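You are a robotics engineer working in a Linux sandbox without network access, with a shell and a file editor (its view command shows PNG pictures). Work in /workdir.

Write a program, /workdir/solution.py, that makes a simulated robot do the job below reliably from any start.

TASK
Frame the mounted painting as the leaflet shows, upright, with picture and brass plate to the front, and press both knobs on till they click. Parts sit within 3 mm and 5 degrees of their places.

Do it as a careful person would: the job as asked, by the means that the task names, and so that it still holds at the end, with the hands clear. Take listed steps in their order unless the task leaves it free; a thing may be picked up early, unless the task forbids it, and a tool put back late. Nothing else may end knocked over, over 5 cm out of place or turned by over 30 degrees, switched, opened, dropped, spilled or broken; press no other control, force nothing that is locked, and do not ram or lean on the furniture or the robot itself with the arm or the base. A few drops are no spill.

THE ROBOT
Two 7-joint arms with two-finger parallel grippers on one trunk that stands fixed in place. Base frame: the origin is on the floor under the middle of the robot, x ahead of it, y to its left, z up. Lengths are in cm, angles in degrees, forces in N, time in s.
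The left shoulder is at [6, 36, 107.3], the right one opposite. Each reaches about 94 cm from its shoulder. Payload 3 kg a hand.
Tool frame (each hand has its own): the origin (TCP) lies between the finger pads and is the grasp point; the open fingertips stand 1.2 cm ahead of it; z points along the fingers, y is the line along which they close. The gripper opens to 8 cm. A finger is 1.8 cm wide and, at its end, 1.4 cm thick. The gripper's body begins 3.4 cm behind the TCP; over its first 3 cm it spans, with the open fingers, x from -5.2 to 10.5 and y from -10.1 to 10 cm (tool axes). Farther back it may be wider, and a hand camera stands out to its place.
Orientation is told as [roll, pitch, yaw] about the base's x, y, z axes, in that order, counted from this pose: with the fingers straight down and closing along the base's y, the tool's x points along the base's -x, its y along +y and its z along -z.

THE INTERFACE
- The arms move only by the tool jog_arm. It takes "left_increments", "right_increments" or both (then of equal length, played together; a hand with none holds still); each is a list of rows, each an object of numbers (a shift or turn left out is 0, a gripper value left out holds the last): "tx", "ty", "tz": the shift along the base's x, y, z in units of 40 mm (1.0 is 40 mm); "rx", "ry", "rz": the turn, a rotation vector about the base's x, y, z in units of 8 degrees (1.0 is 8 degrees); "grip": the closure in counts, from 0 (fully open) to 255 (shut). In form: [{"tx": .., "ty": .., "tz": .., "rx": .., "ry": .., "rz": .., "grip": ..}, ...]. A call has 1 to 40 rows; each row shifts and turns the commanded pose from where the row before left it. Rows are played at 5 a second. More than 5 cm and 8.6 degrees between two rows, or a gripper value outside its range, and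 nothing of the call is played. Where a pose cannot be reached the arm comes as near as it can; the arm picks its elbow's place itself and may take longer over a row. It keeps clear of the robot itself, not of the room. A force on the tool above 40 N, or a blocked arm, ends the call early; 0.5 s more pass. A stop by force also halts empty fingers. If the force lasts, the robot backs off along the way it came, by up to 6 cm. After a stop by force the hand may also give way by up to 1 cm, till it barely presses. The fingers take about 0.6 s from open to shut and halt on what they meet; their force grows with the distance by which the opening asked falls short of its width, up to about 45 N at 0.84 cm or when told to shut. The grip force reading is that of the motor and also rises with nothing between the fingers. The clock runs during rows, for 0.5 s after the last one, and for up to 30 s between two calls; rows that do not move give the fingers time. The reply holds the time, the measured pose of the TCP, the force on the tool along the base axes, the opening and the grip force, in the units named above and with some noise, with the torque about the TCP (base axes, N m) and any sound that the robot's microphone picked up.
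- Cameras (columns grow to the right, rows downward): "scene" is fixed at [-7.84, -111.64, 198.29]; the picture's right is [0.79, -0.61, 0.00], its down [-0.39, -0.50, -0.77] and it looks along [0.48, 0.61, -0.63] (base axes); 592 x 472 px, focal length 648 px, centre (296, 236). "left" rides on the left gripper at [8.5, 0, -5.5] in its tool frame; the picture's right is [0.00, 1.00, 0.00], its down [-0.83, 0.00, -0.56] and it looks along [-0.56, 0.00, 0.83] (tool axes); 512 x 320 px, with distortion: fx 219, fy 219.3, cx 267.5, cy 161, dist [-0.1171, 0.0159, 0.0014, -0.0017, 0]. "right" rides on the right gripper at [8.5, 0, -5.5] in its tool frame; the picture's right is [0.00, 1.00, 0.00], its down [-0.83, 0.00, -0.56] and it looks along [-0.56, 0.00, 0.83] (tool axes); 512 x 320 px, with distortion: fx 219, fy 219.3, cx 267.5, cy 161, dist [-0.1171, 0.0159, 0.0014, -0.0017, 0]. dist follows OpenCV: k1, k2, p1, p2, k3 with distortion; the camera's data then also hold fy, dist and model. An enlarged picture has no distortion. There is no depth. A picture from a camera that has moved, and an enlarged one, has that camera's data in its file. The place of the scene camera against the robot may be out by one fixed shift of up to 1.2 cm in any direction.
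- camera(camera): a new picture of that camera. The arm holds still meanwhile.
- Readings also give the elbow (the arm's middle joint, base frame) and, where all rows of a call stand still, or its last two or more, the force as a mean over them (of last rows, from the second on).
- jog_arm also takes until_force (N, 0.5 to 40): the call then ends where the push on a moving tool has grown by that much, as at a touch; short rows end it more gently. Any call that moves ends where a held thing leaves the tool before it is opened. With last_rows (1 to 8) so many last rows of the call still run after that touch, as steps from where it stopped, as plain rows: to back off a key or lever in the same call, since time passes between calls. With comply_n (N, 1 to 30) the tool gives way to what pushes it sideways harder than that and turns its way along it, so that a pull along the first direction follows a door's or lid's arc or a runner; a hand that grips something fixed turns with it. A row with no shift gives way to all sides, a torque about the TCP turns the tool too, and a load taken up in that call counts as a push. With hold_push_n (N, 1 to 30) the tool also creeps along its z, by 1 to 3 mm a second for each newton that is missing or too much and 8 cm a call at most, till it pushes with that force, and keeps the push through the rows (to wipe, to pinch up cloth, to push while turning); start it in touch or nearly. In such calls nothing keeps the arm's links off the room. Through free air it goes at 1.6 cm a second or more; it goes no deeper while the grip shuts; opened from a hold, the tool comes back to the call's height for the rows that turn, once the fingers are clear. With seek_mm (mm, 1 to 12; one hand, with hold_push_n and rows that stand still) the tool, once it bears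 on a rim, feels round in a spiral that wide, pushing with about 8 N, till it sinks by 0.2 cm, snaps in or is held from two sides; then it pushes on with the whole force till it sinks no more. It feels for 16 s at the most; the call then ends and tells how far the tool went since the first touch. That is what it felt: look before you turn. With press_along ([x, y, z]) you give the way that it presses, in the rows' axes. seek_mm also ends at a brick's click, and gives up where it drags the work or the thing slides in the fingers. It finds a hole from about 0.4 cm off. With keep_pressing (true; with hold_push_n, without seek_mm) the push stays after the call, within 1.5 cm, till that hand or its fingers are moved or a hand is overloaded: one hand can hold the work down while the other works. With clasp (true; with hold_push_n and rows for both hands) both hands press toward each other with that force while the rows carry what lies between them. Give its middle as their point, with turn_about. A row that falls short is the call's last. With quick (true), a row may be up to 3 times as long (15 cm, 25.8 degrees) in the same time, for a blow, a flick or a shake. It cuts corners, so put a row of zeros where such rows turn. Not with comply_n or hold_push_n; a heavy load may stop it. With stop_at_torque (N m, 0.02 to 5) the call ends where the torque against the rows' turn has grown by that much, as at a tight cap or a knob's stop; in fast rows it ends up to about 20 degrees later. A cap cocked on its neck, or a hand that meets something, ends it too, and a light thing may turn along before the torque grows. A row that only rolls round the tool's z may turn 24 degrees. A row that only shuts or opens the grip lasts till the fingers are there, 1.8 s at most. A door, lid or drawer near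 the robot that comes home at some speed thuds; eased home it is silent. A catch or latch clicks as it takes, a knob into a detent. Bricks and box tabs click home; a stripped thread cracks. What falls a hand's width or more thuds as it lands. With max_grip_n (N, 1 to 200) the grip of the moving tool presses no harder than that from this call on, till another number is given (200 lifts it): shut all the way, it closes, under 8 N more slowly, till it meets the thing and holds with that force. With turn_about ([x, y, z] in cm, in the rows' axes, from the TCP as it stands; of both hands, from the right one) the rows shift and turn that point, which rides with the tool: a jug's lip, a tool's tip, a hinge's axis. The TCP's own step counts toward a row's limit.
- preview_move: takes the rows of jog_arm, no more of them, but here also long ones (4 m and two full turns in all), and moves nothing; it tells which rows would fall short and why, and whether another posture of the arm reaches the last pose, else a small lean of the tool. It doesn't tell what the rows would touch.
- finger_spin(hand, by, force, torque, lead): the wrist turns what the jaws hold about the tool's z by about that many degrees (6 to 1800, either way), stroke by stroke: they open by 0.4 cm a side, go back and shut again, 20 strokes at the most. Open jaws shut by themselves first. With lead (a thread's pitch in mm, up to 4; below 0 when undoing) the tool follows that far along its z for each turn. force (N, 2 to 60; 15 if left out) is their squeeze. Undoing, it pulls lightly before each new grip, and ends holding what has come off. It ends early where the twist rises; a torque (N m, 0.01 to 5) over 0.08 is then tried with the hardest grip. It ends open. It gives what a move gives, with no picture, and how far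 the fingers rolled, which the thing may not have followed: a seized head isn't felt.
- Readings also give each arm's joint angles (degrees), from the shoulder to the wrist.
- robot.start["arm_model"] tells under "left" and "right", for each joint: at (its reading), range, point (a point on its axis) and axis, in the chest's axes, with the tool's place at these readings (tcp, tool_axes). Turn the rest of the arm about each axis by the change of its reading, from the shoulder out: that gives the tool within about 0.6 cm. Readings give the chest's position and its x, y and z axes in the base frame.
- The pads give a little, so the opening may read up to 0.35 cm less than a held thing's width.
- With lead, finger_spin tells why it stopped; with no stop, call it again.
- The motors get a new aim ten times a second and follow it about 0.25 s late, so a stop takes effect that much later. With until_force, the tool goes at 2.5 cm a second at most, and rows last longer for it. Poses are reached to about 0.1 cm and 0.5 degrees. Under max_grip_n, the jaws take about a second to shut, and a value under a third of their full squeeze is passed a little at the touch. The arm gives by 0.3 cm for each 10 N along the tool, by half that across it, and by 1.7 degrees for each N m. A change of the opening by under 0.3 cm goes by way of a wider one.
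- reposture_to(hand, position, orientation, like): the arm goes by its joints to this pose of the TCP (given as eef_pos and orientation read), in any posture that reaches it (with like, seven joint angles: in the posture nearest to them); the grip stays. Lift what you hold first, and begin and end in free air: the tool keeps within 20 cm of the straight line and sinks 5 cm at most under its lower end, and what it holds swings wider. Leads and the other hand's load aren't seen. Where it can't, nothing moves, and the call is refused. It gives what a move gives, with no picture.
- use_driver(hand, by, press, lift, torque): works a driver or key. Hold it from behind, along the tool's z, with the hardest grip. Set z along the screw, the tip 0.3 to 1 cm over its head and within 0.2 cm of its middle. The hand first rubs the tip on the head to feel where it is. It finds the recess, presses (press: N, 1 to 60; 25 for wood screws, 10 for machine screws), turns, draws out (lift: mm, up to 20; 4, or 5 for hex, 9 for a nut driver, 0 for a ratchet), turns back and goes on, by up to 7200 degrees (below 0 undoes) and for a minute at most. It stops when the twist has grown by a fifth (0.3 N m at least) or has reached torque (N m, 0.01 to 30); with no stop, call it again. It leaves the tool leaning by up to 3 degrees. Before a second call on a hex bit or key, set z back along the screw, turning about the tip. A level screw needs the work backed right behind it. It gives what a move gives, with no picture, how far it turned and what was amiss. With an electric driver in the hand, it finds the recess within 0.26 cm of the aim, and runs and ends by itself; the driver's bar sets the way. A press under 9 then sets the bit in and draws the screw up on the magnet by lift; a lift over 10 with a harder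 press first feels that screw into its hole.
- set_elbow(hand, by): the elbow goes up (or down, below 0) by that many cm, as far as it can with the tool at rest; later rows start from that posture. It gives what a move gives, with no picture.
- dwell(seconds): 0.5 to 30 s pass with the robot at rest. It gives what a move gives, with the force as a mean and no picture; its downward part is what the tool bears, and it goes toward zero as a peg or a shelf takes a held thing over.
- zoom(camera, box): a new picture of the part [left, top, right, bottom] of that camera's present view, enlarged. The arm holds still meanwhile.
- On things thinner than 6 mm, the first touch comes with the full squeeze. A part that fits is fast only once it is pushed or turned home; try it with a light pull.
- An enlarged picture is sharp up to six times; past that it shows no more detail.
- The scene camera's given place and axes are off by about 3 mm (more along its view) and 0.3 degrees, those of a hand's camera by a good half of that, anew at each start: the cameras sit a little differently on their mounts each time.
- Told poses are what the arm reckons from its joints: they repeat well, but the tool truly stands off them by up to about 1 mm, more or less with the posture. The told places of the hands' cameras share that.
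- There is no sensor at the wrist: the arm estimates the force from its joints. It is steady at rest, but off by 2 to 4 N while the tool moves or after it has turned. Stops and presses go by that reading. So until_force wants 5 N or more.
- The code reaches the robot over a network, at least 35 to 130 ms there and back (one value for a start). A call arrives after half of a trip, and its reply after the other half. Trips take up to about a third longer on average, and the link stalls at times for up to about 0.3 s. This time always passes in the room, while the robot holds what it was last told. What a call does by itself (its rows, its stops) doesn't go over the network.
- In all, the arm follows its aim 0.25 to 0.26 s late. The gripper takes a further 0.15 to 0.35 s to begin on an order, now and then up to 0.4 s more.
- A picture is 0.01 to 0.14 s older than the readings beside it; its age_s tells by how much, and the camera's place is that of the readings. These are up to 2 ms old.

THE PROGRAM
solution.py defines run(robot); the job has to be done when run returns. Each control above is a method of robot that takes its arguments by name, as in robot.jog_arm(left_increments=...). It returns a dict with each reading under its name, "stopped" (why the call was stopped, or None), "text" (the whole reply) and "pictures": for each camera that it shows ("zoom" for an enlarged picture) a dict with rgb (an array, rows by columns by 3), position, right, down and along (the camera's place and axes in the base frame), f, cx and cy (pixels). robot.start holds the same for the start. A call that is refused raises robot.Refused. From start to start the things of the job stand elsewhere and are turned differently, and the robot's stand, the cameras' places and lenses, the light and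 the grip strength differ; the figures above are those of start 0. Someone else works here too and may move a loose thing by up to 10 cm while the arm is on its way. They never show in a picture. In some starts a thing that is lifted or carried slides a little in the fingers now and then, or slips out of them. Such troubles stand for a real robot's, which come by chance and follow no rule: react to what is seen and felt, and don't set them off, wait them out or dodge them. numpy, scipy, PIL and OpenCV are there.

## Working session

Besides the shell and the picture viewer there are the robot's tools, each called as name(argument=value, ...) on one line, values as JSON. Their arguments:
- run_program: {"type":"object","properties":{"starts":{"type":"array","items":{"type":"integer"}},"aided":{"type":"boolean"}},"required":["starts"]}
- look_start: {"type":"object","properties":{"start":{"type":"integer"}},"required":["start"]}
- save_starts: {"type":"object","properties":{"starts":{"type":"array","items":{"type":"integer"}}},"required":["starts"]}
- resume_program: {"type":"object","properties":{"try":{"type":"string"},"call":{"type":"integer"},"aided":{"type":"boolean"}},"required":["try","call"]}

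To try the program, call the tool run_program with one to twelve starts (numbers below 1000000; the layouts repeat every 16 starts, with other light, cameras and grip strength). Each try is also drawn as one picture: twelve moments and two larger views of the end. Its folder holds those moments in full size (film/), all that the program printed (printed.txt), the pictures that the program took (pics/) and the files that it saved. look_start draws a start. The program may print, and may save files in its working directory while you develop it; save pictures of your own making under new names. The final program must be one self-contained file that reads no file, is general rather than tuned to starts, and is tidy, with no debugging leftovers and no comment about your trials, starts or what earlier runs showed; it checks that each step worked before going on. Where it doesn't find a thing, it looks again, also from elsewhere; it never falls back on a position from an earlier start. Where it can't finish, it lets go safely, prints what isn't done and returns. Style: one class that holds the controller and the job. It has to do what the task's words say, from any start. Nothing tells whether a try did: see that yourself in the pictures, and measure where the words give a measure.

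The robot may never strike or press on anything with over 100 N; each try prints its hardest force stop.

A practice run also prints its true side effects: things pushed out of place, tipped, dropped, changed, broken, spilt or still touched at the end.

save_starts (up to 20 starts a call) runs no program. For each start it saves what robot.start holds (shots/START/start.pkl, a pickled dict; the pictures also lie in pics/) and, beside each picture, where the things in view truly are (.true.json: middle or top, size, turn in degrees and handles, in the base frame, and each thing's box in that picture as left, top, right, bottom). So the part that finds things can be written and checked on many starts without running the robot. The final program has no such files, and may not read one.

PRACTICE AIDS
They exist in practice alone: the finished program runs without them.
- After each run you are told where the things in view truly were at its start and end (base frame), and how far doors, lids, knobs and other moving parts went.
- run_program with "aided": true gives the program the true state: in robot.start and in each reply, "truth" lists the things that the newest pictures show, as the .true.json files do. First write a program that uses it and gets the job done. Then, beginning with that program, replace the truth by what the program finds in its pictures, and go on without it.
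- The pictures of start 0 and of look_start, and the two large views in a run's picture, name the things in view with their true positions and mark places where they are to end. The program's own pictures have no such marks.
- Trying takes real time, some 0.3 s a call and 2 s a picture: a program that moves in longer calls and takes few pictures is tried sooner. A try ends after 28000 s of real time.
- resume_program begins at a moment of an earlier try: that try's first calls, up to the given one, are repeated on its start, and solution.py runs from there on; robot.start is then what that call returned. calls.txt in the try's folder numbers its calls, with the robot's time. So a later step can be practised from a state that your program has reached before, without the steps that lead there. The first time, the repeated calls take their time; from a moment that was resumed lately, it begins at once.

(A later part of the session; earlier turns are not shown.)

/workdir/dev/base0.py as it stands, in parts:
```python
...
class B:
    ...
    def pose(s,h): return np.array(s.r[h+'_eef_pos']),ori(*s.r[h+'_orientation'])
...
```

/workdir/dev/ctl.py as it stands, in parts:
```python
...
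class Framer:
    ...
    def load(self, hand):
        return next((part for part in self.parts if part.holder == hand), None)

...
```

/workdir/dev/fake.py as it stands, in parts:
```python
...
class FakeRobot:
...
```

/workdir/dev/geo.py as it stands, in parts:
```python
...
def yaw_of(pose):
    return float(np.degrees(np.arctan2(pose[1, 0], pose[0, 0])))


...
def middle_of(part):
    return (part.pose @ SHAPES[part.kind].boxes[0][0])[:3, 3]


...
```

```bash
cd /workdir/dev; sed -n 420,904p ctl.py
```

```text
        axis = np.round(grasp[:3, 1]) if part.kind != "knob" else actual[:3, 1]
        actual[:3, :3] = Rotation.align_vectors([axis], [actual[:3, 1]])[0].as_matrix() @ actual[:3, :3]
        actual[:3, 3] -= axis * (axis @ (actual[:3, 3] - grasp[:3, 3]))
        part.holder, part.in_hand = hand, inverse(actual)
        before, part.pose = part.pose, self.tool(hand) @ part.in_hand
        if part.block:
            part.block.pose, part.block = part.pose @ inverse(before) @ part.block.pose, None

    def pick(self, part, choices):
        """Takes a part from the table. choices: for each hand, its grasps with their penalties."""
        is_sheet = part.kind in GROOVE_X
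        back, lift = (4.5, 4.0) if is_sheet else (6.5, 5.0)
        found = []
        for hand, grasps in choices.items():
            grasps = [(grasp, twist, penalty + abs(twist) / 10) for grasp, penalty in grasps
                      for twist in ((0, 8, -8, 15, -15, 22, -22) if is_sheet else (0,))
                      if abs((part.pose @ grasp)[2, 1]) < 0.2 and (part.pose @ grasp)[2, 2] < 0.05]
            for width in {round(grasp_width(part.kind, g[0]), 1) for g in grasps}:
                alike = [g for g in grasps if round(grasp_width(part.kind, g[0]), 1) == width]
                tools = [self.twisted(part.pose @ grasp, twist) for grasp, twist, _ in alike]
                routes = [[shift(0, 0, lift) @ t, t, t @ shift(0, 0, -back / 2), t @ shift(0, 0, -back)] for t in tools]
                for spare in (3.0,) if is_sheet else (2.0, 1.0):
                    obstacles = self.obstacles(hand, [part] if is_sheet else [], other_arm=False)
                    for plan in self.plans(hand, routes, self.hand_boxes(hand, width + spare), obstacles,
                                           [g[2] + 0.8 * (spare < 2) for g in alike])[:1]:
                        found.append((plan.cost, plan, alike[plan.index], width + spare))
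        if not found:
            raise RuntimeError(f"no hand can get at the {part.kind}")
        _, plan, (grasp, twist, _), opening = min(found, key=lambda entry: entry[0])
        hand = plan.hand
        self.rest(OTHER[hand])
        self.set_opening(hand, opening)
        self.travel(hand, plan.angles[-1])
        self.refind(part, [self.photo(hand, corners_of(boxes_of(self.group_of(part))), 2.5)])
        goal = self.twisted(part.pose @ grasp, twist)
        self.glide(hand, goal @ shift(0, 0, -3.2))
        if self.glide(hand, goal, step=0.5, until_force=9)["stopped"]:
            self.glide(hand, goal @ shift(0, 0, -back))
            raise RuntimeError(f"the fingers met something on their way to the {part.kind}")
        if not self.close_on(hand, part, grasp):
            self.set_opening(hand, opening)
            self.glide(hand, goal @ shift(0, 0, -back))
            raise RuntimeError(f"the fingers missed the {part.kind}")
        self.take_hold(hand, part, grasp)
        self.nudge(hand, Z * lift, step=1.0)

    @staticmethod
    def twisted(tool, degrees):
        """The tool pose turned about the upright through its grasp point."""
        return shift(tool[:3, 3]) @ turn(Z, degrees) @ shift(-tool[:3, 3]) @ tool

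    def let_go(self, hand, spare=1.6, back=5.0):
        part = self.load(hand)
        if part:
            part.holder = None
        self.set_opening(hand, self.opening(hand) + spare)
        self.glide(hand, self.tool(hand) @ shift(0, 0, -back))

    def hand_over(self, part, grasps):
        """Passes a held part to the other hand, which takes it with one of the grasps."""
        giver, taker = part.holder, OTHER[part.holder]
        is_post = part.kind == "post"
        middle = SHAPES[part.kind].boxes[0][0][:3, 3]
        for _ in range(3):
            self.meet(part, grasps, middle, is_post)
            before = part.in_hand
            facing = self.tool(giver)[:3, 1]
            facing = facing * np.sign(facing @ (self.chain[taker].points[0] - middle_of(part)))
            points = corners_of(boxes_of([part]))
            self.look_at(taker, points, facing + 0.6 * Z + 0.3 * SIDE[taker] * Y, 28, 35, [part])
            share, count = self.inspect_load(part, [self.photo(taker, points, 3.0)])
            if share > 0.4 and count > 20:
                break
            part.in_hand = before
        else:
            raise RuntimeError(f"the {part.kind} can't be made out in the {giver} hand")
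        opening = grasp_width(part.kind, grasps[0][0]) + 2.5
        found = self.taking_plans(part, [part.pose], grasps, opening, self.whole_arm(giver))
        if not found:
            self.rest(taker)
            self.meet(part, grasps, middle, is_post)
            found = self.taking_plans(part, [part.pose], grasps, opening, self.whole_arm(giver))
        if not found:
            raise RuntimeError(f"the {taker} hand can't get at the {part.kind}")
        grasp = grasps[found[0].index][0]
        self.set_opening(taker, opening)
        self.travel(taker, found[0].angles[-1])
        self.inspect_load(part, [self.photo(taker, corners_of(boxes_of([part])), 1.5)], wide=False)
        goal = part.pose @ grasp
        self.glide(taker, goal @ shift(0, 0, -3.0))
        blocked = self.glide(taker, goal, step=0.5, until_force=9)["stopped"]
        if blocked or not self.close_on(taker, part, grasp):
            self.set_opening(taker, opening)
            self.glide(taker, goal @ shift(0, 0, -6))
            raise RuntimeError(f"the {taker} hand missed the {part.kind}")
        self.take_hold(taker, part, grasp)
        self.let_go(giver, 2.5)

    def taking_plans(self, part, poses, grasps, opening, extra=(), penalty=0.0):
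        taker = OTHER[part.holder]
        routes = [[pose @ grasp @ shift(0, 0, -back) for back in (0, 3, 6.5)] for pose in poses for grasp, _ in grasps]
        penalty = (np.reshape(penalty, (-1, 1)) + [grasp[1] for grasp in grasps]).ravel()
        obstacles = self.obstacles(taker, [part], other_arm=False) + list(extra)
        return self.plans(taker, routes, self.hand_boxes(taker, opening), obstacles, penalty, most=200)

    def meet(self, part, grasps, middle, is_post):
        """Holds a part out over the table so that the other hand can take it."""
        giver, taker = part.holder, OTHER[part.holder]
        opening = grasp_width(part.kind, grasps[0][0]) + 2.5
        for count in (400, 1200):
            poses, penalty = [], []
            for _ in range(count):
                x, y, z = self.random.uniform((62, -16, 88), (76, 16, 114))
                lean, pitch, yaw = self.random.uniform((-10, -25, -40), (85, 25, 40))
                spin = 90 * self.random.integers(4) if is_post else 0
                poses.append(placed(x, y, z, yaw) @ turn(X, -lean * SIDE[taker]) @ turn(Y, pitch)
                             @ turn(Z, spin) @ shift(-middle))
                penalty.append((z - 88) / 30 + max(0, 68 - x) / 8)
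            tools = np.array(poses) @ inverse(part.in_hand)
            obstacles = self.obstacles(giver, other_arm=False)
            giving = self.plans(giver, np.stack([tools @ shift(0, 0, -5), tools], 1), self.hand_boxes(giver),
                                obstacles, penalty, margin=2.0, most=count // 2)[:60]
            taking = self.taking_plans(part, [poses[plan.index] for plan in giving], grasps, opening,
                                       penalty=[plan.cost for plan in giving]) if giving else []
            for take in taking:
                give = giving[take.index // len(grasps)]
                arms = self.whole_arm(giver, give.angles[0], 5) + self.whole_arm(giver, give.angles[1])
                if clearance(*arm_boxes(self.chain[taker], take.angles, self.hand_boxes(taker, opening)), arms).min() > 1.2:
                    self.rest(taker)
                    self.travel(giver, give.angles[-1])
                    return
        raise RuntimeError(f"the hands find no way to pass the {part.kind}")

    # ------------------------------------------------------------ making room

    def free_grasps(self, part):
        grasps = side_grasps(part.kind) if part.kind == "post" else seating_grasps(part.kind)
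        return dict.fromkeys(HANDS, grasps)

    def park(self, part, keep_clear):
        """Lays a part down on a free patch of the table, outside the given boxes."""
        if part.holder is None:
            home = part.pose
            self.pick(part, self.free_grasps(part))
        else:
            home = self.lying_pose(part)
        hand, centre = part.holder, (home @ SHAPES[part.kind].boxes[0][0])[:3, 3] * [1, 1, 0]
        spots = list(itertools.product(np.arange(58, 84, 2.0), np.arange(-64, 38, 2.0), (0, 20, -20, 45, -45, 90, -90)))
        poses = np.array([placed(x, y, 0, yaw) for x, y, yaw in spots]) @ shift(-centre) @ home
        corners = corners_of(SHAPES[part.kind].boxes) @ poses[:, :3, :3].transpose(0, 2, 1) + poses[:, None, :3, 3]
        inside = ((corners[..., :2] > self.table_low[:2] + 2.5) & (corners[..., :2] < self.table_high[:2] - 2.5)).all((1, 2))
        room = box_clearance(poses, SHAPES[part.kind].boxes, boxes_of(self.but([part])) + keep_clear)
        good = np.nonzero(inside & (room > 1.5))[0]
        spots = np.array(spots)[good]
        penalty = np.linalg.norm(spots[:, :2] - centre[:2], axis=1) / 25 + np.abs(spots[:, 2]) / 120
        penalty += np.maximum(4 - room[good], 0) / 2
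        tools = poses[good] @ inverse(part.in_hand)
        found = self.plans(hand, np.stack([tools, shift(0, 0, 5) @ tools], 1),
                           self.hand_boxes(hand, self.opening(hand) + 1.6, loaded=False),
                           self.obstacles(hand) + keep_clear, penalty)
        if not found:
            raise RuntimeError(f"there is no room for the {part.kind}")
        self.travel(hand, found[0].angles[-1])
        self.glide(hand, shift(0, 0, 1.5) @ found[0].route[0])
        self.nudge(hand, -1.7 * Z, step=0.3, until_force=6)
        self.let_go(hand, back=6.5)
        part.pose = poses[good[found[0].index]]
        self.refind(part, [self.photo(hand, corners_of(boxes_of([part])), 2.5)])

    def workplace(self):
        """Where the plinth is to stand: in reach of both hands and clear of the sheets."""
        height = self.plinth.pose[2, 3]
        places = [placed(x, y, height) for x in (62, 63, 64, 65) for y in range(-16, 2)]
        stands = boxes_of(self.all_of("block", "leaflet", *GROOVE_X))
        room = [box_clearance([between(self.plinth.pose, place, s) for s in np.linspace(0.3, 1, 8)],
                              SHAPES["plinth"].boxes, stands).min() for place in places]
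        cost = [abs(p[0, 3] - 64) * 0.3 + abs(p[1, 3] + 6) * 0.3 + 2 * max(0, 2 - r) for p, r in zip(places, room)]
        return places[int(np.argmin(cost))]

    def place_plinth(self):
        """Clears the way, and slides the plinth under two fingertips to where both hands reach it."""
        plinth, place = self.plinth, self.workplace()
        way = [b for s in np.linspace(0, 1, 9) for b in moved(between(plinth.pose, place, s), SHAPES["plinth"].boxes)]
        frame = moved(place, [box((-5, -11, -2), (5, 11, 23))])
        for part in self.all_of("rail", "knob", "post"):
            near_frame = box_clearance([part.pose], SHAPES[part.kind].boxes, frame)[0] < (0.5 if part.kind == "post" else 3)
            if part.holder or near_frame or box_clearance([part.pose], SHAPES[part.kind].boxes, way)[0] < 0.8:
                self.park(part, way + frame)
        if distance(plinth.pose, place)[0] < 1.5 and distance(plinth.pose, place)[1] < 4:
            return
        presses = [shift(x, 0, 1.2 + 0.016 * lean) @ turn(Y, -lean) @ turn(Z, yaw) @ DOWN
                   for x in (0, -1.5) for lean in (0, 12, 24) for yaw in (0, 180)]
        routes = [[shift(0, 0, 6) @ place @ press] + [between(plinth.pose, place, s) @ press for s in (1, 0.66, 0.33, 0)]
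                  + [shift(0, 0, 7) @ plinth.pose @ press] for press in presses]
        found = [plan for hand in HANDS for plan in self.plans(
            hand, routes, self.hand_boxes(hand, 8), self.obstacles(hand, [plinth], other_arm=False),
            [abs(press[0, 3]) / 3 + abs(press[0, 2]) for press in presses])]
        if not found:
            raise RuntimeError("no hand can get at the plinth")
        plan = min(found, key=lambda plan: plan.cost)
        hand, press = plan.hand, presses[plan.index]
        self.rest(OTHER[hand])
        self.set_opening(hand, 8)
        self.travel(hand, plan.angles[-1])
        self.refind(plinth, [self.photo(hand)])
        self.glide(hand, shift(0, 0, 1) @ plinth.pose @ press)
        self.nudge(hand, -1.5 * Z, step=0.25, until_force=6)
        self.nudge(hand, (0, 0, 0), hold=4, hold_push_n=12)
        touch = inverse(plinth.pose) @ self.tool(hand)
        self.glide(hand, *[between(plinth.pose, place, s) @ touch for s in (0.33, 0.66, 1)], step=0.7, hold_push_n=12)
        plinth.pose = self.tool(hand) @ inverse(touch)
        plinth.pose = placed(*plinth.pose[:2, 3], place[2, 3], yaw_of(plinth.pose))
        self.nudge(hand, 7 * Z)
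        self.refind(plinth, [self.photo(hand)], 2.5)

    # ------------------------------------------------------------ putting together

    def seats(self, part):
        """The places still open for a part, as poses in the plinth's axes."""
        if part.kind in GROOVE_X:
            return [shift(GROOVE_X[part.kind], 0, 0)]
        if part.kind == "rail":
            return [placed(0, 0, POST_HEIGHT, yaw) for yaw in (0, 180)]
        taken = [other.seat[1, 3] for other in self.all_of(part.kind) if other.seat is not None]
        sides = [y for y in (SOCKET_Y, -SOCKET_Y) if y not in taken]
        if part.kind == "post":
            return [placed(0, y, 0, 180 * (y > 0)) for y in sides]
        return [placed(0, y, POST_HEIGHT + RAIL_HEIGHT, yaw) for y in sides for yaw in range(0, 360, 30)]

    @staticmethod
    def stroke(part, grasp):
        """Heights over its seat at which a part begins to go in, and at which the hand lets it go."""
        if part.kind not in GROOVE_X:
            return {"post": TENON, "rail": DOWEL, "knob": DOWEL - RAIL_HEIGHT}[part.kind], 0.0
        fingertips = corners_of(moved(grasp, finger_boxes(1.5)))[:, 2].min()
        return POST_HEIGHT, max(0.0, SHEET_HEIGHT + 0.35 - fingertips)

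    def seating_plans(self, part, hand, grasps):
        """How a hand that holds the part with one of the grasps could put it in its place."""
        options, routes = [], []
        for (grasp, penalty), seat in itertools.product(grasps, self.seats(part)):
            entry, release = self.stroke(part, grasp)
            tool = seat @ grasp
            if abs(tool[0, 1]) > 0.96 and tool[2, 2] < -0.85 and release < 4.0:
                options.append((grasp, seat, penalty))
                heights = (release, (release + entry) / 2, entry + 3)
                routes.append([self.plinth.pose @ shift(0, 0, height) @ tool for height in heights])
        carried = self.hand_boxes(hand, grasp_width(part.kind, grasps[0][0]) + 1.2, loaded=False)
        found = self.plans(hand, routes, carried, self.obstacles(hand, [part], other_arm=False),
                           [option[2] for option in options], margin=0.05)
        for plan in found:
            plan.grasp, plan.seat, _ = options[plan.index]
        return found

    def fetch(self, part):
        """Gets a part into a hand that can seat it, and returns that hand's plan."""
        proper = {hand: [(plan.grasp, plan.cost) for plan in self.seating_plans(part, hand, seating_grasps(part.kind))]
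                  for hand in HANDS}
        if part.holder is None:
            passing = leaving_room(part.kind, side_grasps(part.kind), seating_grasps(part.kind))
            self.pick(part, {hand: proper[hand] + [(grasp, penalty + (4 if proper[OTHER[hand]] else 9))
                                                   for grasp, penalty in passing] for hand in HANDS})
        for _ in range(3):
            found = self.seating_plans(part, part.holder, [(inverse(part.in_hand), 0.0)])
            if found:
                return found[0]
            self.hand_over(part, proper[OTHER[part.holder]] or side_grasps(part.kind))
        raise RuntimeError(f"no hand can bring the {part.kind} to its place")

    def sight(self, part, seat, entry, wide):
        """Measures a part that hangs over its place together with the frame, with both cameras."""
        hand, frame = part.holder, self.frame
        width = {"post": 3.5, "knob": 2.5}.get(part.kind, 8.5)
        above = {"post": 16 if wide else 7, "rail": 2, "knob": 3}.get(part.kind, 16 if wide else 6)
        place = self.plinth.pose @ shift(seat[:3, 3] + Z * (entry if part.kind != "post" else 0))
        points = apply(place, corners_of([box((-1.6, -width, -4), (1.6, width, above + 2))]))
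        views = [self.photo(OTHER[hand], points)]
        if wide:
            self.inspect_load(part, views)
        views.append(self.photo(hand, apply(place, corners_of([box((-3, -width, -2), (3, width, 4))]))))
        tool = self.tool(hand)
        standing = np.array([0.2, 0.2, 0.05, 0.1, 0.1, 1])
        matches = self.measure(views, [([part], tool, BETWEEN_PADS), (frame, self.plinth.pose, standing)], ARM_SLACK)[0]
        part.in_hand = inverse(tool) @ part.pose
        if matches[1][0] < 0.4:
            raise RuntimeError("the frame is not where it was")
        if matches[0][0] < 0.3:
            raise RuntimeError(f"the {part.kind} can't be made out in the {hand} hand")

    def install(self, part):
        """Fetches a part, lines it up over its place and lowers it home."""
        plan = self.fetch(part)
        hand, helper, seat = plan.hand, OTHER[plan.hand], plan.seat
        entry, _ = self.stroke(part, plan.grasp)
        self.rest(helper)
        self.travel(hand, plan.angles[-1])
        place = self.plinth.pose @ shift(seat[:3, 3] + Z * entry)
        width = 7 if part.kind not in ("post", "knob") else 2
        self.look_at(helper, apply(place, corners_of([box((-1, -width, -2), (1, width, 7))])),
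                     apply(placed(0, 0, 0, yaw_of(self.plinth.pose)), (-1, 0.2 * SIDE[helper], 0.6)), 26, 16, [part] + self.frame)
        foot = np.array([0, 0, -TENON if part.kind == "post" else 0.0])

        def hover(height):
            goal = self.plinth.pose @ shift(0, 0, entry + height) @ seat @ inverse(part.in_hand)
            self.settle(hand, goal, apply(part.in_hand, foot))

        def height():
            return apply(inverse(self.plinth.pose @ seat), apply(part.pose, foot))[2] - foot[2]

        self.sight(part, seat, entry, wide=True)
        for attempt in range(5):
            hover(0.5)
            self.sight(part, seat, entry, wide=False)
            hover(0.2)
            self.nudge(hand, -(height() - entry + 0.6) * Z, step=0.1, until_force=6)
            if height() < entry - 0.4:
                break
            self.nudge(hand, 0.5 * Z)
        else:
            raise RuntimeError(f"the {part.kind} won't go in")
        release = self.stroke(part, inverse(part.in_hand))[1]
        if part.kind in GROOVE_X:
            self.nudge(hand, -(height() - release) * Z, step=0.5, until_force=8)
        else:
            self.nudge(hand, -(height() + 0.9) * Z, step=0.15, until_force=22)
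        self.let_go(hand, 1.2)
        part.seat, part.pose = seat, self.plinth.pose @ seat
        self.measure([self.photo(helper, corners_of(boxes_of(self.frame)))], [(self.frame, self.plinth.pose, ON_TABLE)])

    def run(self):
        self.survey()
        self.place_plinth()
        self.calibrate()
        for kind in ("post", "board", "painting", "mount", "pane", "rail", "knob"):
            for part in sorted(self.all_of(kind), key=lambda part: -part.pose[1, 3]):
                self.install(part)
        for hand in HANDS:
            self.rest(hand)

    def mask(self, view, what="table"):
        """1 where the picture shows the bare table top (or brass, or brown board), 0 elsewhere."""
        green, yellow = np.moveaxis(view.tint - self.table_tint[view.camera], -1, 0)
        if what == "brass":
            return np.float32((yellow > 0.3) & (yellow > -1.3 * green))
        if what == "brown":
            return np.float32(green < -0.36)
        if what == "paint":
            return np.float32((green > 0.1) | (yellow < -0.45) | (yellow > 0.4))
        green = green + 0.4 * np.minimum(yellow, 0) - 0.4 * np.maximum(yellow - 0.25, 0)
        return np.float32(np.clip((green + 0.15) / 0.07, 0, 1) * (view.rgb[..., 0] < 243))

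    def shares(self, views, what, pose, points):
        """For each view that faces a part's front (-x), the share of its points that show a colour."""
        points, found = apply(pose, points).reshape(-1, 3), []
        for view in views:
            values, shown = look_up(view, self.mask(view, what), points)
            if shown.mean() > 0.5 and unit(points.mean(0) - view.pose[:3, 3]) @ pose[:3, 0] > 0.25:
                found.append(float(values[shown].mean()))
        return found

    def map_table(self, views):
        """Finds the table's colour and edges; returns a plan of it and how covered its cells are."""
        middle = lattice(shift(75, -12, self.table_high[2]), (18, 50, 0), 1.0).reshape(-1, 3)
        for hand in {view.camera for view in views} - set(self.table_tint):
            tints = [look_up(view, view.tint, middle) for view in views if view.camera == hand]
            self.table_tint[hand] = np.median(np.concatenate([tint[shown] for tint, shown in tints]), 0)
        plan = lattice(shift(82, -15, self.table_high[2] + 0.9), (34, 68, 0), CELL)[:, :, 0]
        looks = [look_up(view, self.mask(view), plan) for view in views]
        count = sum(shown.astype(int) for _, shown in looks)
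        bare = np.minimum(sum(values * shown for values, shown in looks) / np.clip(count / 3, 1, 1.5), 1)
        xs, ys = plan[bare.mean(1) > 0.3, 0, 0], plan[0, bare.mean(0) > 0.3, 1]
        self.table_low[:2], self.table_high[1] = (xs[0] - 1.3, ys[0] - 1.3), ys[-1] + 1.3
        covered = (1 - bare) * (plan[..., 0] > xs[0]) * (plan[..., 1] > ys[0]) * (plan[..., 1] < ys[-1]) * (count > 0)
        return plan, np.float32(covered)

    def locate(self, part, views, plan, covered):
        """Finds a part among the covered cells that nothing known accounts for; tells whether it did."""
        group = self.group_of(part)
        known, cells = boxes_of([other for other in self.but(group) if other.kind != "pane"]), covered > 0.1
        witnesses = sum(look_up(view, view.tint, plan[cells])[1] & ~hidden(view.pose[:3, 3], plan[cells], known, 0.3)
                        for view in views)
        covered = covered.copy()
        covered[cells] *= witnesses >= 2
        yaws = {"knob": [0], "leaflet": range(-45, 46, 2)}.get(part.kind, range(-90, 90, 3))
        results = []
        for _ in range(6 if part.kind == "knob" else 1):
            trials = [(*footprint(plan, covered, size, yaws), rest) for rest, size in resting_poses(part.kind)]
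            best, spot, _ = max(trials, key=lambda trial: trial[0])
            covered *= np.linalg.norm(plan[..., :2] - spot[:2, 3], axis=-1) > 2.5
            for score, spot, rest in trials:
                if score > max(-0.7, best - 0.15):
                    move_group(group, shift(0, 0, self.table_high[2]) @ spot @ rest @ inverse(part.pose))
                    results.append((self.match(part, views, 1.0, 3), part.pose))
        if results:
            move_group(group, max(results, key=lambda result: result[0])[1] @ inverse(part.pose))
        return bool(results)

    def name_sheet(self, pose, views):
        """How unlike each of the four sheets the one at this pose looks."""
        def both_sides(what, points):
            return self.shares(views, what, pose, points) + self.shares(views, what, pose @ turn(Z, 180), points) or [0.5]

        clear, edge = (min(0.7 * np.percentile(both_sides("table", points), [50, 100]).sum(), 1) for points in (WINDOW, BORDER))
        brown = np.median(both_sides("brown", WINDOW))
        return {"board": clear + edge + 1 - brown, "painting": clear + edge + brown,
                "mount": 1 - clear + edge, "pane": 2 - clear - edge}

    def stock_blocks(self, views):
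        """Tells from the pictures which of the missing sheets stands in which block."""
        trials = []
        for block in [part for part in self.loose() if part.kind == "block"]:
            if any(not self.all_of(kind) for kind in GROOVE_X):
                sheet = new_part("pane", block.pose @ shift(0, 0, SLOT_FLOOR))
                sheet.block = block
                self.match(sheet, views, 0.75, 4.5)
                if self.measure(views, [([sheet], sheet.pose, IN_SLOT)])[0][0][0] > 0.5:
                    trials += [(cost, kind, sheet) for kind, cost in self.name_sheet(sheet.pose, views).items()]
        for cost, kind, sheet in sorted(trials, key=lambda trial: trial[0]):
            if cost < 1.0 and not self.all_of(kind) and not any(part is sheet for part in self.parts):
                sheet.kind = kind
                self.parts.append(sheet)
                if kind == "painting" and max(self.shares(views, "paint", sheet.pose, WINDOW), default=1) < 0.03:
                    sheet.pose = sheet.pose @ turn(Z, 180)

    def read_table(self, views):
        """Checks the known parts against the pictures, and looks for those that are missing."""
        plan, covered = self.map_table(views)
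        for part in self.loose():
            if self.match(part, views, 0.5, 0) < 0.3:
                if part.kind == "plinth":
                    self.locate(part, views, plan, covered)
                else:
                    self.parts = self.but(self.group_of(part))
        for kind, count in KIT.items():
            if kind == "knob":
                self.measure(views, [self.body(part) for part in self.loose()], (0.2, 0.2, 0.002))
            for _ in range(count - len(self.all_of(kind))):
                part = new_part(kind, np.eye(4))
                self.parts.append(part)
                if not self.locate(part, views, plan, covered):
                    self.parts.pop()
                elif kind == "plinth" and max(self.shares(views, "brass", part.pose, PLATE), default=0) < 0.2:
                    part.pose = part.pose @ turn(Z, 180)
            if kind == "block":
                self.stock_blocks(views)
        for part in self.loose():
            if self.match(part, views, 0, 0) < 0.55 and not (part.kind == "plinth" and len(self.frame) > 1):
                self.parts = self.but(self.group_of(part))

    def loose(self):
        """One part of each group that stands on the table by itself."""
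        return [part for part in self.parts if part.holder is None and part.seat is None
                and not any(other.block is part for other in self.parts)]

    def survey(self):
        """Looks over the whole table from several sides, and again from elsewhere if something is missing."""
        for spread in (0, 6, 9):
            self.read_table(self.survey_views(spread))
            if len(self.parts) == sum(KIT.values()) + len(GROOVE_X):
                break

    def survey_views(self, spread=0):
        views = []
        self.unknown = [box((53, -90, 70), (130, 50, 99)), box((95, -90, 70), (130, 50, 110))]
        for hand, stations in SURVEY.items():
            for eye, middle in stations:
                patch = corners_of([box((54, middle - 30, 75), (100, middle + 30, 75.1))])
                toward = eye - patch.mean(0) + self.random.uniform(-spread, spread, 3) * [1, 2, 0]
                self.look_at(hand, patch, toward, np.linalg.norm(toward), 6)
                views.append(self.photo(hand, patch, 3))
            self.rest(hand)
        self.unknown = []
        return views


KIT = {"leaflet": 1, "plinth": 1, "block": 4, "rail": 1, "post": 2, "knob": 2}
WINDOW = lattice(shift(0, 0, 10), (0, 3, 4.5), 0.3)
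BORDER = np.concatenate([lattice(shift(0, y, 11), (0, 0, 5), 0.3) for y in (-5.6, 5.6)])
PLATE = lattice(shift(-4, 0, -1.2), (0, 2, 0.3), 0.25)
SURVEY = {"left": [((72, 0, 122), -2), ((66, 30, 120), 8), ((48, 14, 116), 4)],
          "right": [((52, -22, 118), -24), ((74, -26, 122), -28), ((64, -62, 118), -42)]}


def run(robot):
    Framer(robot).run()
```

```bash
cd /workdir/dev; cat dbg.py; echo ------; cat fake.py; echo -----; cat sv.py see2.py; ls ../runs
```

```text
import pickle, time, traceback, warnings
warnings.filterwarnings('ignore')
np.set_printoptions(precision=2, suppress=True, linewidth=200)
TN={'frame plinth':'plinth','grooved post':'post','clear pane':'pane','window mount':'mount','mounted painting':'painting','backing board':'board','top rail':'rail','brass knob':'knob','slotted block':'block','framing leaflet':'leaflet'}
class Dbg(Framer):
    n=0; nm=0; truth=None; quiet=False
    def log(s,*a): print(f"[{s.n} {s.reading['time']:.0f}s]",*a,flush=True)
    def send(s,control,**a):
        try: r=Framer.send(s,control,**a)
        except s.robot.Refused as e:
            s.log('REFUSED',control,e); raise
        s.n+=1
        ex=[l for l in r['text'].split('\n') if not l.startswith(('left_','right_','time','chest','left joints','right joints','stops so far'))]
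        if control in('jog_arm','reposture_to','dwell'):
            h=a.get('hand') or ('left' if 'left_increments' in a else 'right')
            if ex or 'until_force' in a or 'hold_push_n' in a: s.log('   ',control[:3],h,{k:v for k,v in a.items() if k in('until_force','hold_push_n')},r[h+'_eef_pos'],'F',r[h+'_force'],'w',r[h+'_grip_width'],[e[:110] for e in ex])
            if control=='reposture_to' and np.abs(s.angles(h)-a['like']).max()>12: s.log('POSTURE off',s.angles(h),np.array(a['like']))
        if control=='zoom' and 'truth' in r:
            s.truth=s.truth or {}
            for t in r['truth']: s.truth[(TN.get(t['name']),)+tuple(t['centre'])]=(s.n,t)
            s.last_truth=r['truth']
        return r
    def measure(s,views,bodies,camera_slack=(0,0,0),**o):
        if s.quiet: return Framer.measure(s,views,bodies,camera_slack,**o)
        pre=pickle.dumps(([SimpleNamespace(**{k:v for k,v in vars(w).items() if k not in('lab','tint')}) for w in views],bodies,s.but([p for b in bodies for p in b[0]]),camera_slack,o))
        old=[b[0][0].pose for b in bodies]
        res=Framer.measure(s,views,bodies,camera_slack,**o); s.nm+=1
        name=f'm{s.n:04d}_{s.nm:03d}_{bodies[0][0][0].kind}'
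        open(name+'.pkl','wb').write(pre)
        allp=s.parts; ims=[]
        for w in views:
            im=w.rgb[:,:,::-1].copy()
            for k,b in enumerate(bodies):
                P,_,_=edge_points(w,b[0],s.but(b[0]),12.)
                for u in project(w,P): cv2.circle(im,(int(u[0]*8),int(u[1]*8)),6,[(255,0,255),(255,255,0),(0,255,255),(255,0,0)][k%4],-1,cv2.LINE_AA,3)
            ims.append(im)
        cv2.imwrite(name+'.jpg',np.hstack(ims) if len(ims)<4 else np.vstack([np.hstack((ims+[ims[0]*0]*2)[i:i+3]) for i in range(0,len(ims),3)]),[1,92])
        s.log('  fit',name,[(b[0][0].kind,round(float(m[0]),2),m[1],np.r_[difference(o_,b[0][0].pose)]) for b,m,o_ in zip(bodies[:3],res[0],old)],{k:np.r_[v[:3],np.degrees(v[3:6]),v[6]*100] for k,v in res[1].items()} if camera_slack[0]>0.1 else '')
        return res
    def take_hold(s,hand,part,grasp):
        Framer.take_hold(s,hand,part,grasp); g=inverse(part.in_hand)
        s.log('hold',hand,part.kind,'at',g[:3,3],'z',g[:3,2],'w',s.opening(hand),'tool',s.tool(hand)[:3,3],'q',s.angles(hand).round())
    def settle(s,hand,goal,tip,**k):
        n=s.n; Framer.settle(s,hand,goal,tip,**k)
        s.log('  settled',s.n-n,'miss',apply(s.tool(hand),tip)-apply(goal,tip),difference(goal,s.tool(hand))[1])
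    def save(s,tag):
        pickle.dump({k:v for k,v in vars(s).items() if k not in('robot','reading')},open(f'state_{tag}.pkl','wb')); s.log('STATE',tag,'cpu',round(time.process_time()))
    def install(s,part):
        s.save(f'{s.n}'); s.log('=== install',part.kind); Framer.install(s,part)
    def park(s,part,k):
        s.log('=== park',part.kind,middle_of(part)); Framer.park(s,part,k); s.log('parked',middle_of(part))
    def read_table(s,views):
        pickle.dump(([SimpleNamespace(**{k:v for k,v in vars(w).items() if k not in('lab','tint')}) for w in views],s.parts,s.table_tint),open(f'survey_{s.n}.pkl','wb'))
        s.quiet=True; Framer.read_table(s,views); s.quiet=False
        s.log('SURVEY',len(s.parts),[(p.kind,middle_of(p).round(1).tolist()) for p in s.loose()])
    def match(s,part,views,*a):
        q=Framer.match(s,part,views,*a)
        if not s.quiet: s.log('  match',part.kind,round(q,2),'misfit',round(s.misfit(s.group_of(part),views),2))
        return q
def run(robot):
    d=Dbg(robot)
    try: d.run()
    except Exception: d.log(traceback.format_exc())
------
import sys,pickle,json,time,traceback,importlib.util,warnings
warnings.filterwarnings('ignore')
import numpy as np
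np.set_printoptions(precision=2, suppress=True, linewidth=200)
src=open('/workdir/dev/geo.py').read()+open('/workdir/dev/ctl.py').read()
import os
if not os.path.exists('/tmp/sol_fake.py') or open('/tmp/sol_fake.py').read()!=src: open('/tmp/sol_fake.py','w').write(src)
sys.path.insert(0,'/tmp')
from sol_fake import *
import sol_fake as S
TN={'frame plinth':'plinth','grooved post':'post','clear pane':'pane','window mount':'mount','mounted painting':'painting','backing board':'board','top rail':'rail','brass knob':'knob','slotted block':'block','framing leaflet':'leaflet'}
def truth(k):
    T={}
    for c in('scene','left','right'):
        d=json.load(open(f'/workdir/shots/{k}/pics/000_{c}.true.json'))
        for t in (d if isinstance(d,list) else d['things']):
            T[(TN.get(t['name']),)+tuple(t['centre'])]=t
    return T
def part_of(kind,c,yaw):
    P=placed(*c,yaw+90)
    P=P@{'plinth':shift(0,0,1.2),'post':turn(Y,90)@turn(Z,180)@shift(0,0,-9.2),'rail':shift(0,0,-.7),'knob':shift(0,0,-1.1),'block':shift(0,0,-1.3),'leaflet':shift(-7,0,-13.3)@turn(Y,25)}.get(kind,shift(0,0,-8.9))
    return new_part(kind,P)
class Refused(Exception): pass
class FakeRobot:
    Refused=Refused
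    def __init__(s,k):
        s.start=pickle.load(open(f'/workdir/shots/{k}/start.pkl','rb'))
        s.chain={h:arm_chain(s.start,h) for h in HANDS}
        s.q={h:np.array(s.start[h+'_joint angles']) for h in HANDS}; s.w={h:8.0 for h in HANDS}; s.n=0; s.next_width=0
    def tool(s,h): return forward(s.chain[h],s.q[h])[0,6]@s.chain[h].tool
    def reply(s,stopped=None):
        s.n+=1
        r={'stopped':stopped,'text':'','time':s.n}
        for h in HANDS:
            T=s.tool(h); r[h+'_eef_pos']=T[:3,3].tolist(); r[h+'_orientation']=Rotation.from_matrix((T@inverse(DOWN))[:3,:3]).as_euler('xyz',degrees=True).tolist()
            r[h+'_joint angles']=s.q[h].tolist(); r[h+'_grip_width']=s.w[h]; r[h+'_force']=[0,0,0]; r[h+'_ft_torque']=[0,0,0]
        return r
    def reposture_to(s,hand,position,orientation,like):
        s.q[hand]=np.array(like); return s.reply()
    def dwell(s,seconds): return s.reply()
    def jog_arm(s,**a):
        for h in HANDS:
            if h+'_increments' not in a: continue
            T=s.tool(h); rows=a[h+'_increments']
            for i,r in enumerate(rows):
                p=T[:3,3]+4*np.array([r.get(k,0) for k in('tx','ty','tz')])
                T=turn(np.array([r.get(k,0) for k in('rx','ry','rz')]),8)@T; T[:3,3]=p
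                if 'grip' in r: s.w[h]=max(8*(1-r['grip']/255),s.next_width if r['grip']==255 else 0)
                if i%3==2 or i==len(rows)-1:
                    q,ok=solve_postures(s.chain[h],T[None],[s.q[h]],6,0.0); s.q[h]=q[0]
            if distance(s.tool(h),T)[0]>0.5: print('   !! jog short',h,distance(s.tool(h),T),s.q[h])
        return s.reply()
class FakeFramer(Framer):
    def photo(s,*a,**k): s.pics=getattr(s,'pics',0)+1; return None
    def measure(s,views,bodies,*a,**k): return [(1.0,100)]*len(bodies),{}
    def refind(s,*a,**k): pass
    def inspect_load(s,*a,**k): return 1.0,100
    def close_on(s,hand,part,grasp):
        s.robot.next_width=grasp_width(part.kind,grasp); return Framer.close_on(s,hand,part,grasp)
    def take_hold(s,hand,part,grasp):
        Framer.take_hold(s,hand,part,grasp); g=inverse(part.in_hand)
        if s.verbose: print('  hold',hand,part.kind,'at',g[:3,3],'z',g[:3,2],'tool',s.tool(hand)[:3,3],s.tool(hand)[:3,2],'q',s.angles(hand).round(),'cpu',round(time.process_time(),1))
    def survey(s):
        if s.parts: return
        s.parts=pickle.load(open(f'/workdir/dev/lay{s.k}.pkl','rb')); s.table_low[:2]=54.3,-76.5
def make(k,verbose=True):
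    f=FakeFramer(FakeRobot(k)); f.k=k; f.verbose=verbose; return f
if __name__=='__main__':
    for k in map(int,sys.argv[1:]):
        f=make(k,len(sys.argv)<4); t=time.process_time()
        try: f.run(); print(k,'OK',f.robot.n,'calls',f.pics,'pics',round(time.process_time()-t),'s')
        except RuntimeError as e: print(k,'FAIL',e,[x.name for x in traceback.extract_tb(e.__traceback__)][2:],round(time.process_time()-t),'s')
-----
from fake import *
import glob
def load(k):
    f=glob.glob(f'/workdir/runs/01[01]_start{k+16}/survey_*.pkl')[0]
    views,T=pickle.load(open(f,'rb'))
    for v in views: develop(v)
    return views,T
def relab(v):
    v.lab=cv2.cvtColor(cv2.GaussianBlur(v.rgb.astype(np.float32)/255,(0,0),0.8),cv2.COLOR_RGB2Lab)*np.float32([0.8,1,1])
def tile(ims,cols):
    h=max(i.shape[0] for i in ims);w=max(i.shape[1] for i in ims)
    M=np.zeros((-(-len(ims)//cols)*h,cols*w,3),np.uint8)
    for k,i in enumerate(ims):
        r,c=divmod(k,cols); M[r*h:r*h+i.shape[0],c*w:c*w+i.shape[1]]=i if i.ndim==3 else i[...,None]
    return M
from sv import *
from tl2 import overlay
import sys
sys.modules['geo']=S
def err(p,T):
    c=[(np.linalg.norm(np.array(t['centre'])[:2]-middle_of(p)[:2]),t) for k,t in T if k==p.kind]
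    if not c: return np.zeros(4)
    d,t=min(c,key=lambda e:e[0]); q=part_of(p.kind,t['centre'],t['yaw'])
    ax=2 if p.kind in('post','knob') else 0
    e=np.r_[middle_of(p)-middle_of(q),np.degrees(np.arccos(np.clip(p.pose[:3,ax]@q.pose[:3,ax],-1,1)))]
    if p.kind=='post': e[3]=max(e[3],np.degrees(np.arccos(min(1,abs(p.pose[:3,0]@q.pose[:3,0])))))
    return e
if __name__=='__main__':
  for k in map(int,sys.argv[1:]):
    views,T=load(k); T=[(key[0],t) for key,(n,t) in T.items()]
    f=Framer(FakeRobot(k)); t0=time.process_time()
    f.read_table(views); t=time.process_time()-t0
    pickle.dump(f.parts,open(f'/workdir/dev/lay{k}.pkl','wb'))
    print(k,len(f.parts),f'{t:.0f}s',' '.join(f"{p.kind[:4]} {f.match(p,views,0,0):.2f}"+(f" !{err(p,T).round(1)}" if np.abs(err(p,T)/[.35,.35,.35,2.5]).max()>1 else '') for p in f.loose()),'| leaf',f.all_of('leaflet') and (f.all_of('leaflet')[0].pose[:2,3].round(),round(yaw_of(f.all_of('leaflet')[0].pose))))
    cv2.imwrite(f'/tmp/s{k}.png',tile([overlay(v,[[p] for p in f.parts],[],1) for v in views],3))
002_start1
003_start1
004_start4
005_start9
006_start5
007_start5
008_start5
009_start9
010_start16
010_start17
010_start18
010_start19
010_start20
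010_start21
010_start22
010_start23
011_start24
011_start25
011_start26
011_start27
011_start28
011_start29
011_start30
011_start31
```

View /workdir/start0/pics/000_scene.png

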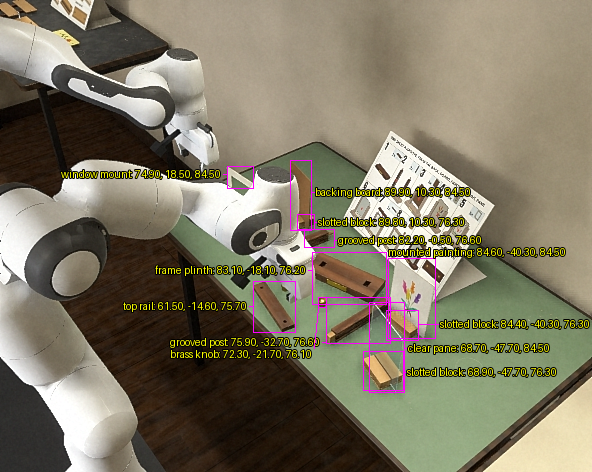

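```bash
cd /workdir/dev; export OMP_NUM_THREADS=1 OPENBLAS_NUM_THREADS=1; python3 - <<'E'
from fake import *
for k in range(16):
    P=pickle.load(open(f'lay{k}.pkl','rb'))
    print(k,' '.join(f"{p.kind[:4]}({middle_of(p)[0]:.0f},{middle_of(p)[1]:.0f},{yaw_of(p.pose) if p.kind!='post' else np.degrees(np.arctan2(p.pose[1,2],p.pose[0,2])):.0f})" for p in P if p.kind not in('block',)))
r=FakeRobot(0); c=r.chain['left']; print(c.limits, c.points, c.axes, c.at, c.tool)
E
```

```text
0 leaf(106,-19,-8) plin(83,-18,18) pane(69,-48,-13) moun(75,19,5) boar(90,10,-11) pain(84,-40,0) rail(61,-15,-11) post(82,-0,-7) post(76,-33,-0) knob(72,-22,3) knob(68,-11,5)
1 leaf(109,-9,-6) plin(78,-19,-2) pane(76,-55,-3) moun(72,17,25) boar(87,10,-7) pain(92,-26,-9) rail(63,-15,-4) post(70,3,-27) post(71,-37,-8) knob(70,-17,-1) knob(68,-12,3)
2 leaf(104,-15,-10) plin(80,-17,-13) pane(68,-46,-23) moun(67,14,-3) boar(88,7,-6) pain(84,-45,23) rail(60,-18,-14) post(76,-2,2) post(78,-33,-7) knob(71,-7,0) knob(68,-13,-0)
3 leaf(103,-17,4) plin(82,-18,-15) pane(66,-41,-38) boar(89,6,15) moun(76,13,7) pain(85,-45,-30) rail(64,-17,-4) post(71,3,3) post(76,-33,-1) knob(70,-14,-4) knob(72,-25,0)
4 leaf(103,-25,11) plin(80,-15,-13) boar(89,6,-7) moun(71,9,-37) pain(86,-42,5) pane(78,-43,3) rail(60,-25,-5) post(76,-31,-5) post(74,-1,-1) knob(67,-11,3) knob(69,-22,-3)
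5 leaf(106,-5,-12) plin(80,-16,9) pane(82,-56,29) boar(87,7,2) moun(77,25,-26) pain(87,-43,-19) rail(60,-13,-8) post(69,-34,-20) post(76,-1,-0) knob(68,-21,-3) knob(67,-13,4)
6 leaf(105,-5,-3) plin(81,-17,12) pane(78,-54,13) boar(85,7,-14) moun(66,9,-29) pain(96,-35,-31) rail(62,-13,20) post(74,-36,-1) post(76,-1,-0) knob(71,-8,4) knob(71,-19,3)
7 leaf(108,-11,3) plin(83,-15,-25) pane(66,-50,-3) moun(72,15,-34) boar(85,7,14) pain(93,-39,23) rail(61,-19,8) post(76,-1,0) post(70,-34,11) knob(71,-11,5) knob(71,-21,3)
8 leaf(102,-26,-1) plin(80,-15,-16) pane(65,-42,-36) boar(85,9,24) moun(67,22,2) pain(82,-43,-2) rail(60,-17,-3) post(77,-1,0) post(70,-31,2) knob(68,-8,2) knob(68,-15,-2)
9 leaf(106,-8,4) plin(78,-15,5) pane(70,-49,37) moun(69,20,15) boar(87,7,-5) pain(83,-44,-32) rail(60,-23,2) post(67,1,-6) post(75,-30,-1) knob(66,-23,-4) knob(65,-11,3)
10 leaf(104,-25,-5) plin(79,-19,7) moun(68,11,26) pane(80,-56,9) boar(91,6,-29) pain(86,-42,-19) rail(60,-16,-5) post(77,-33,1) post(72,-1,-18) knob(68,-25,-4) knob(70,-9,4)
11 leaf(106,-14,11) plin(78,-14,-4) pane(69,-50,-21) moun(74,17,-14) boar(88,7,17) pain(88,-44,11) rail(63,-15,-8) post(76,-1,0) post(69,-34,1) knob(70,-9,-3) knob(69,-17,-2)
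12 leaf(105,-22,-15) plin(80,-15,-9) pane(68,-43,-25) boar(90,9,17) moun(78,17,9) pain(86,-42,18) rail(61,-13,-0) post(68,2,15) post(69,-30,-1) knob(71,-11,6) knob(67,-9,4)
13 leaf(105,-18,-8) plin(83,-18,3) moun(71,18,-39) boar(84,10,2) pane(76,-43,21) pain(87,-42,-22) rail(62,-17,-14) post(76,-33,-0) post(68,0,2) knob(72,-11,4) knob(71,-25,-2)
14 leaf(109,-7,8) plin(83,-15,-17) pane(70,-43,30) moun(70,11,22) boar(83,7,24) pain(94,-41,6) rail(61,-17,6) post(75,-1,-0) post(71,-32,-14) knob(70,-23,-4) knob(66,-11,4)
15 leaf(105,-21,-3) plin(77,-16,4) pane(73,-52,-11) moun(73,16,35) boar(92,9,10) pain(83,-45,-25) rail(61,-16,-7) post(74,4,3) post(68,-32,2) knob(68,-18,3) knob(69,-9,0)
[[-164.  164.]
 [ -99.   99.]
 [-164.  164.]
 [   6.  174.]
 [-164.  164.]
 [ -33.  179.]
 [-209.  119.]] [[  5.97  36.   107.29]
 [  5.97  36.   107.29]
 [  7.78  35.41 138.83]
 [ 15.37  32.21 138.34]
 [ 50.37  17.45 128.34]
 [ 50.37  17.45 128.34]
 [ 58.46  14.02 117.64]] [[ 0.    0.   -1.  ]
 [ 0.31  0.95  0.  ]
 [-0.06  0.02 -1.  ]
 [ 0.39  0.92 -0.01]
 [-0.82  0.35  0.45]
 [ 0.39  0.92 -0.  ]
 [ 0.    0.    1.  ]] [ 18.09   3.46   4.72 113.42  -0.29  63.17  22.91] [[ -1.     0.    -0.    58.46]
 [  0.     1.    -0.    14.02]
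 [  0.    -0.    -1.   107.64]
 [  0.     0.     0.     1.  ]]
```

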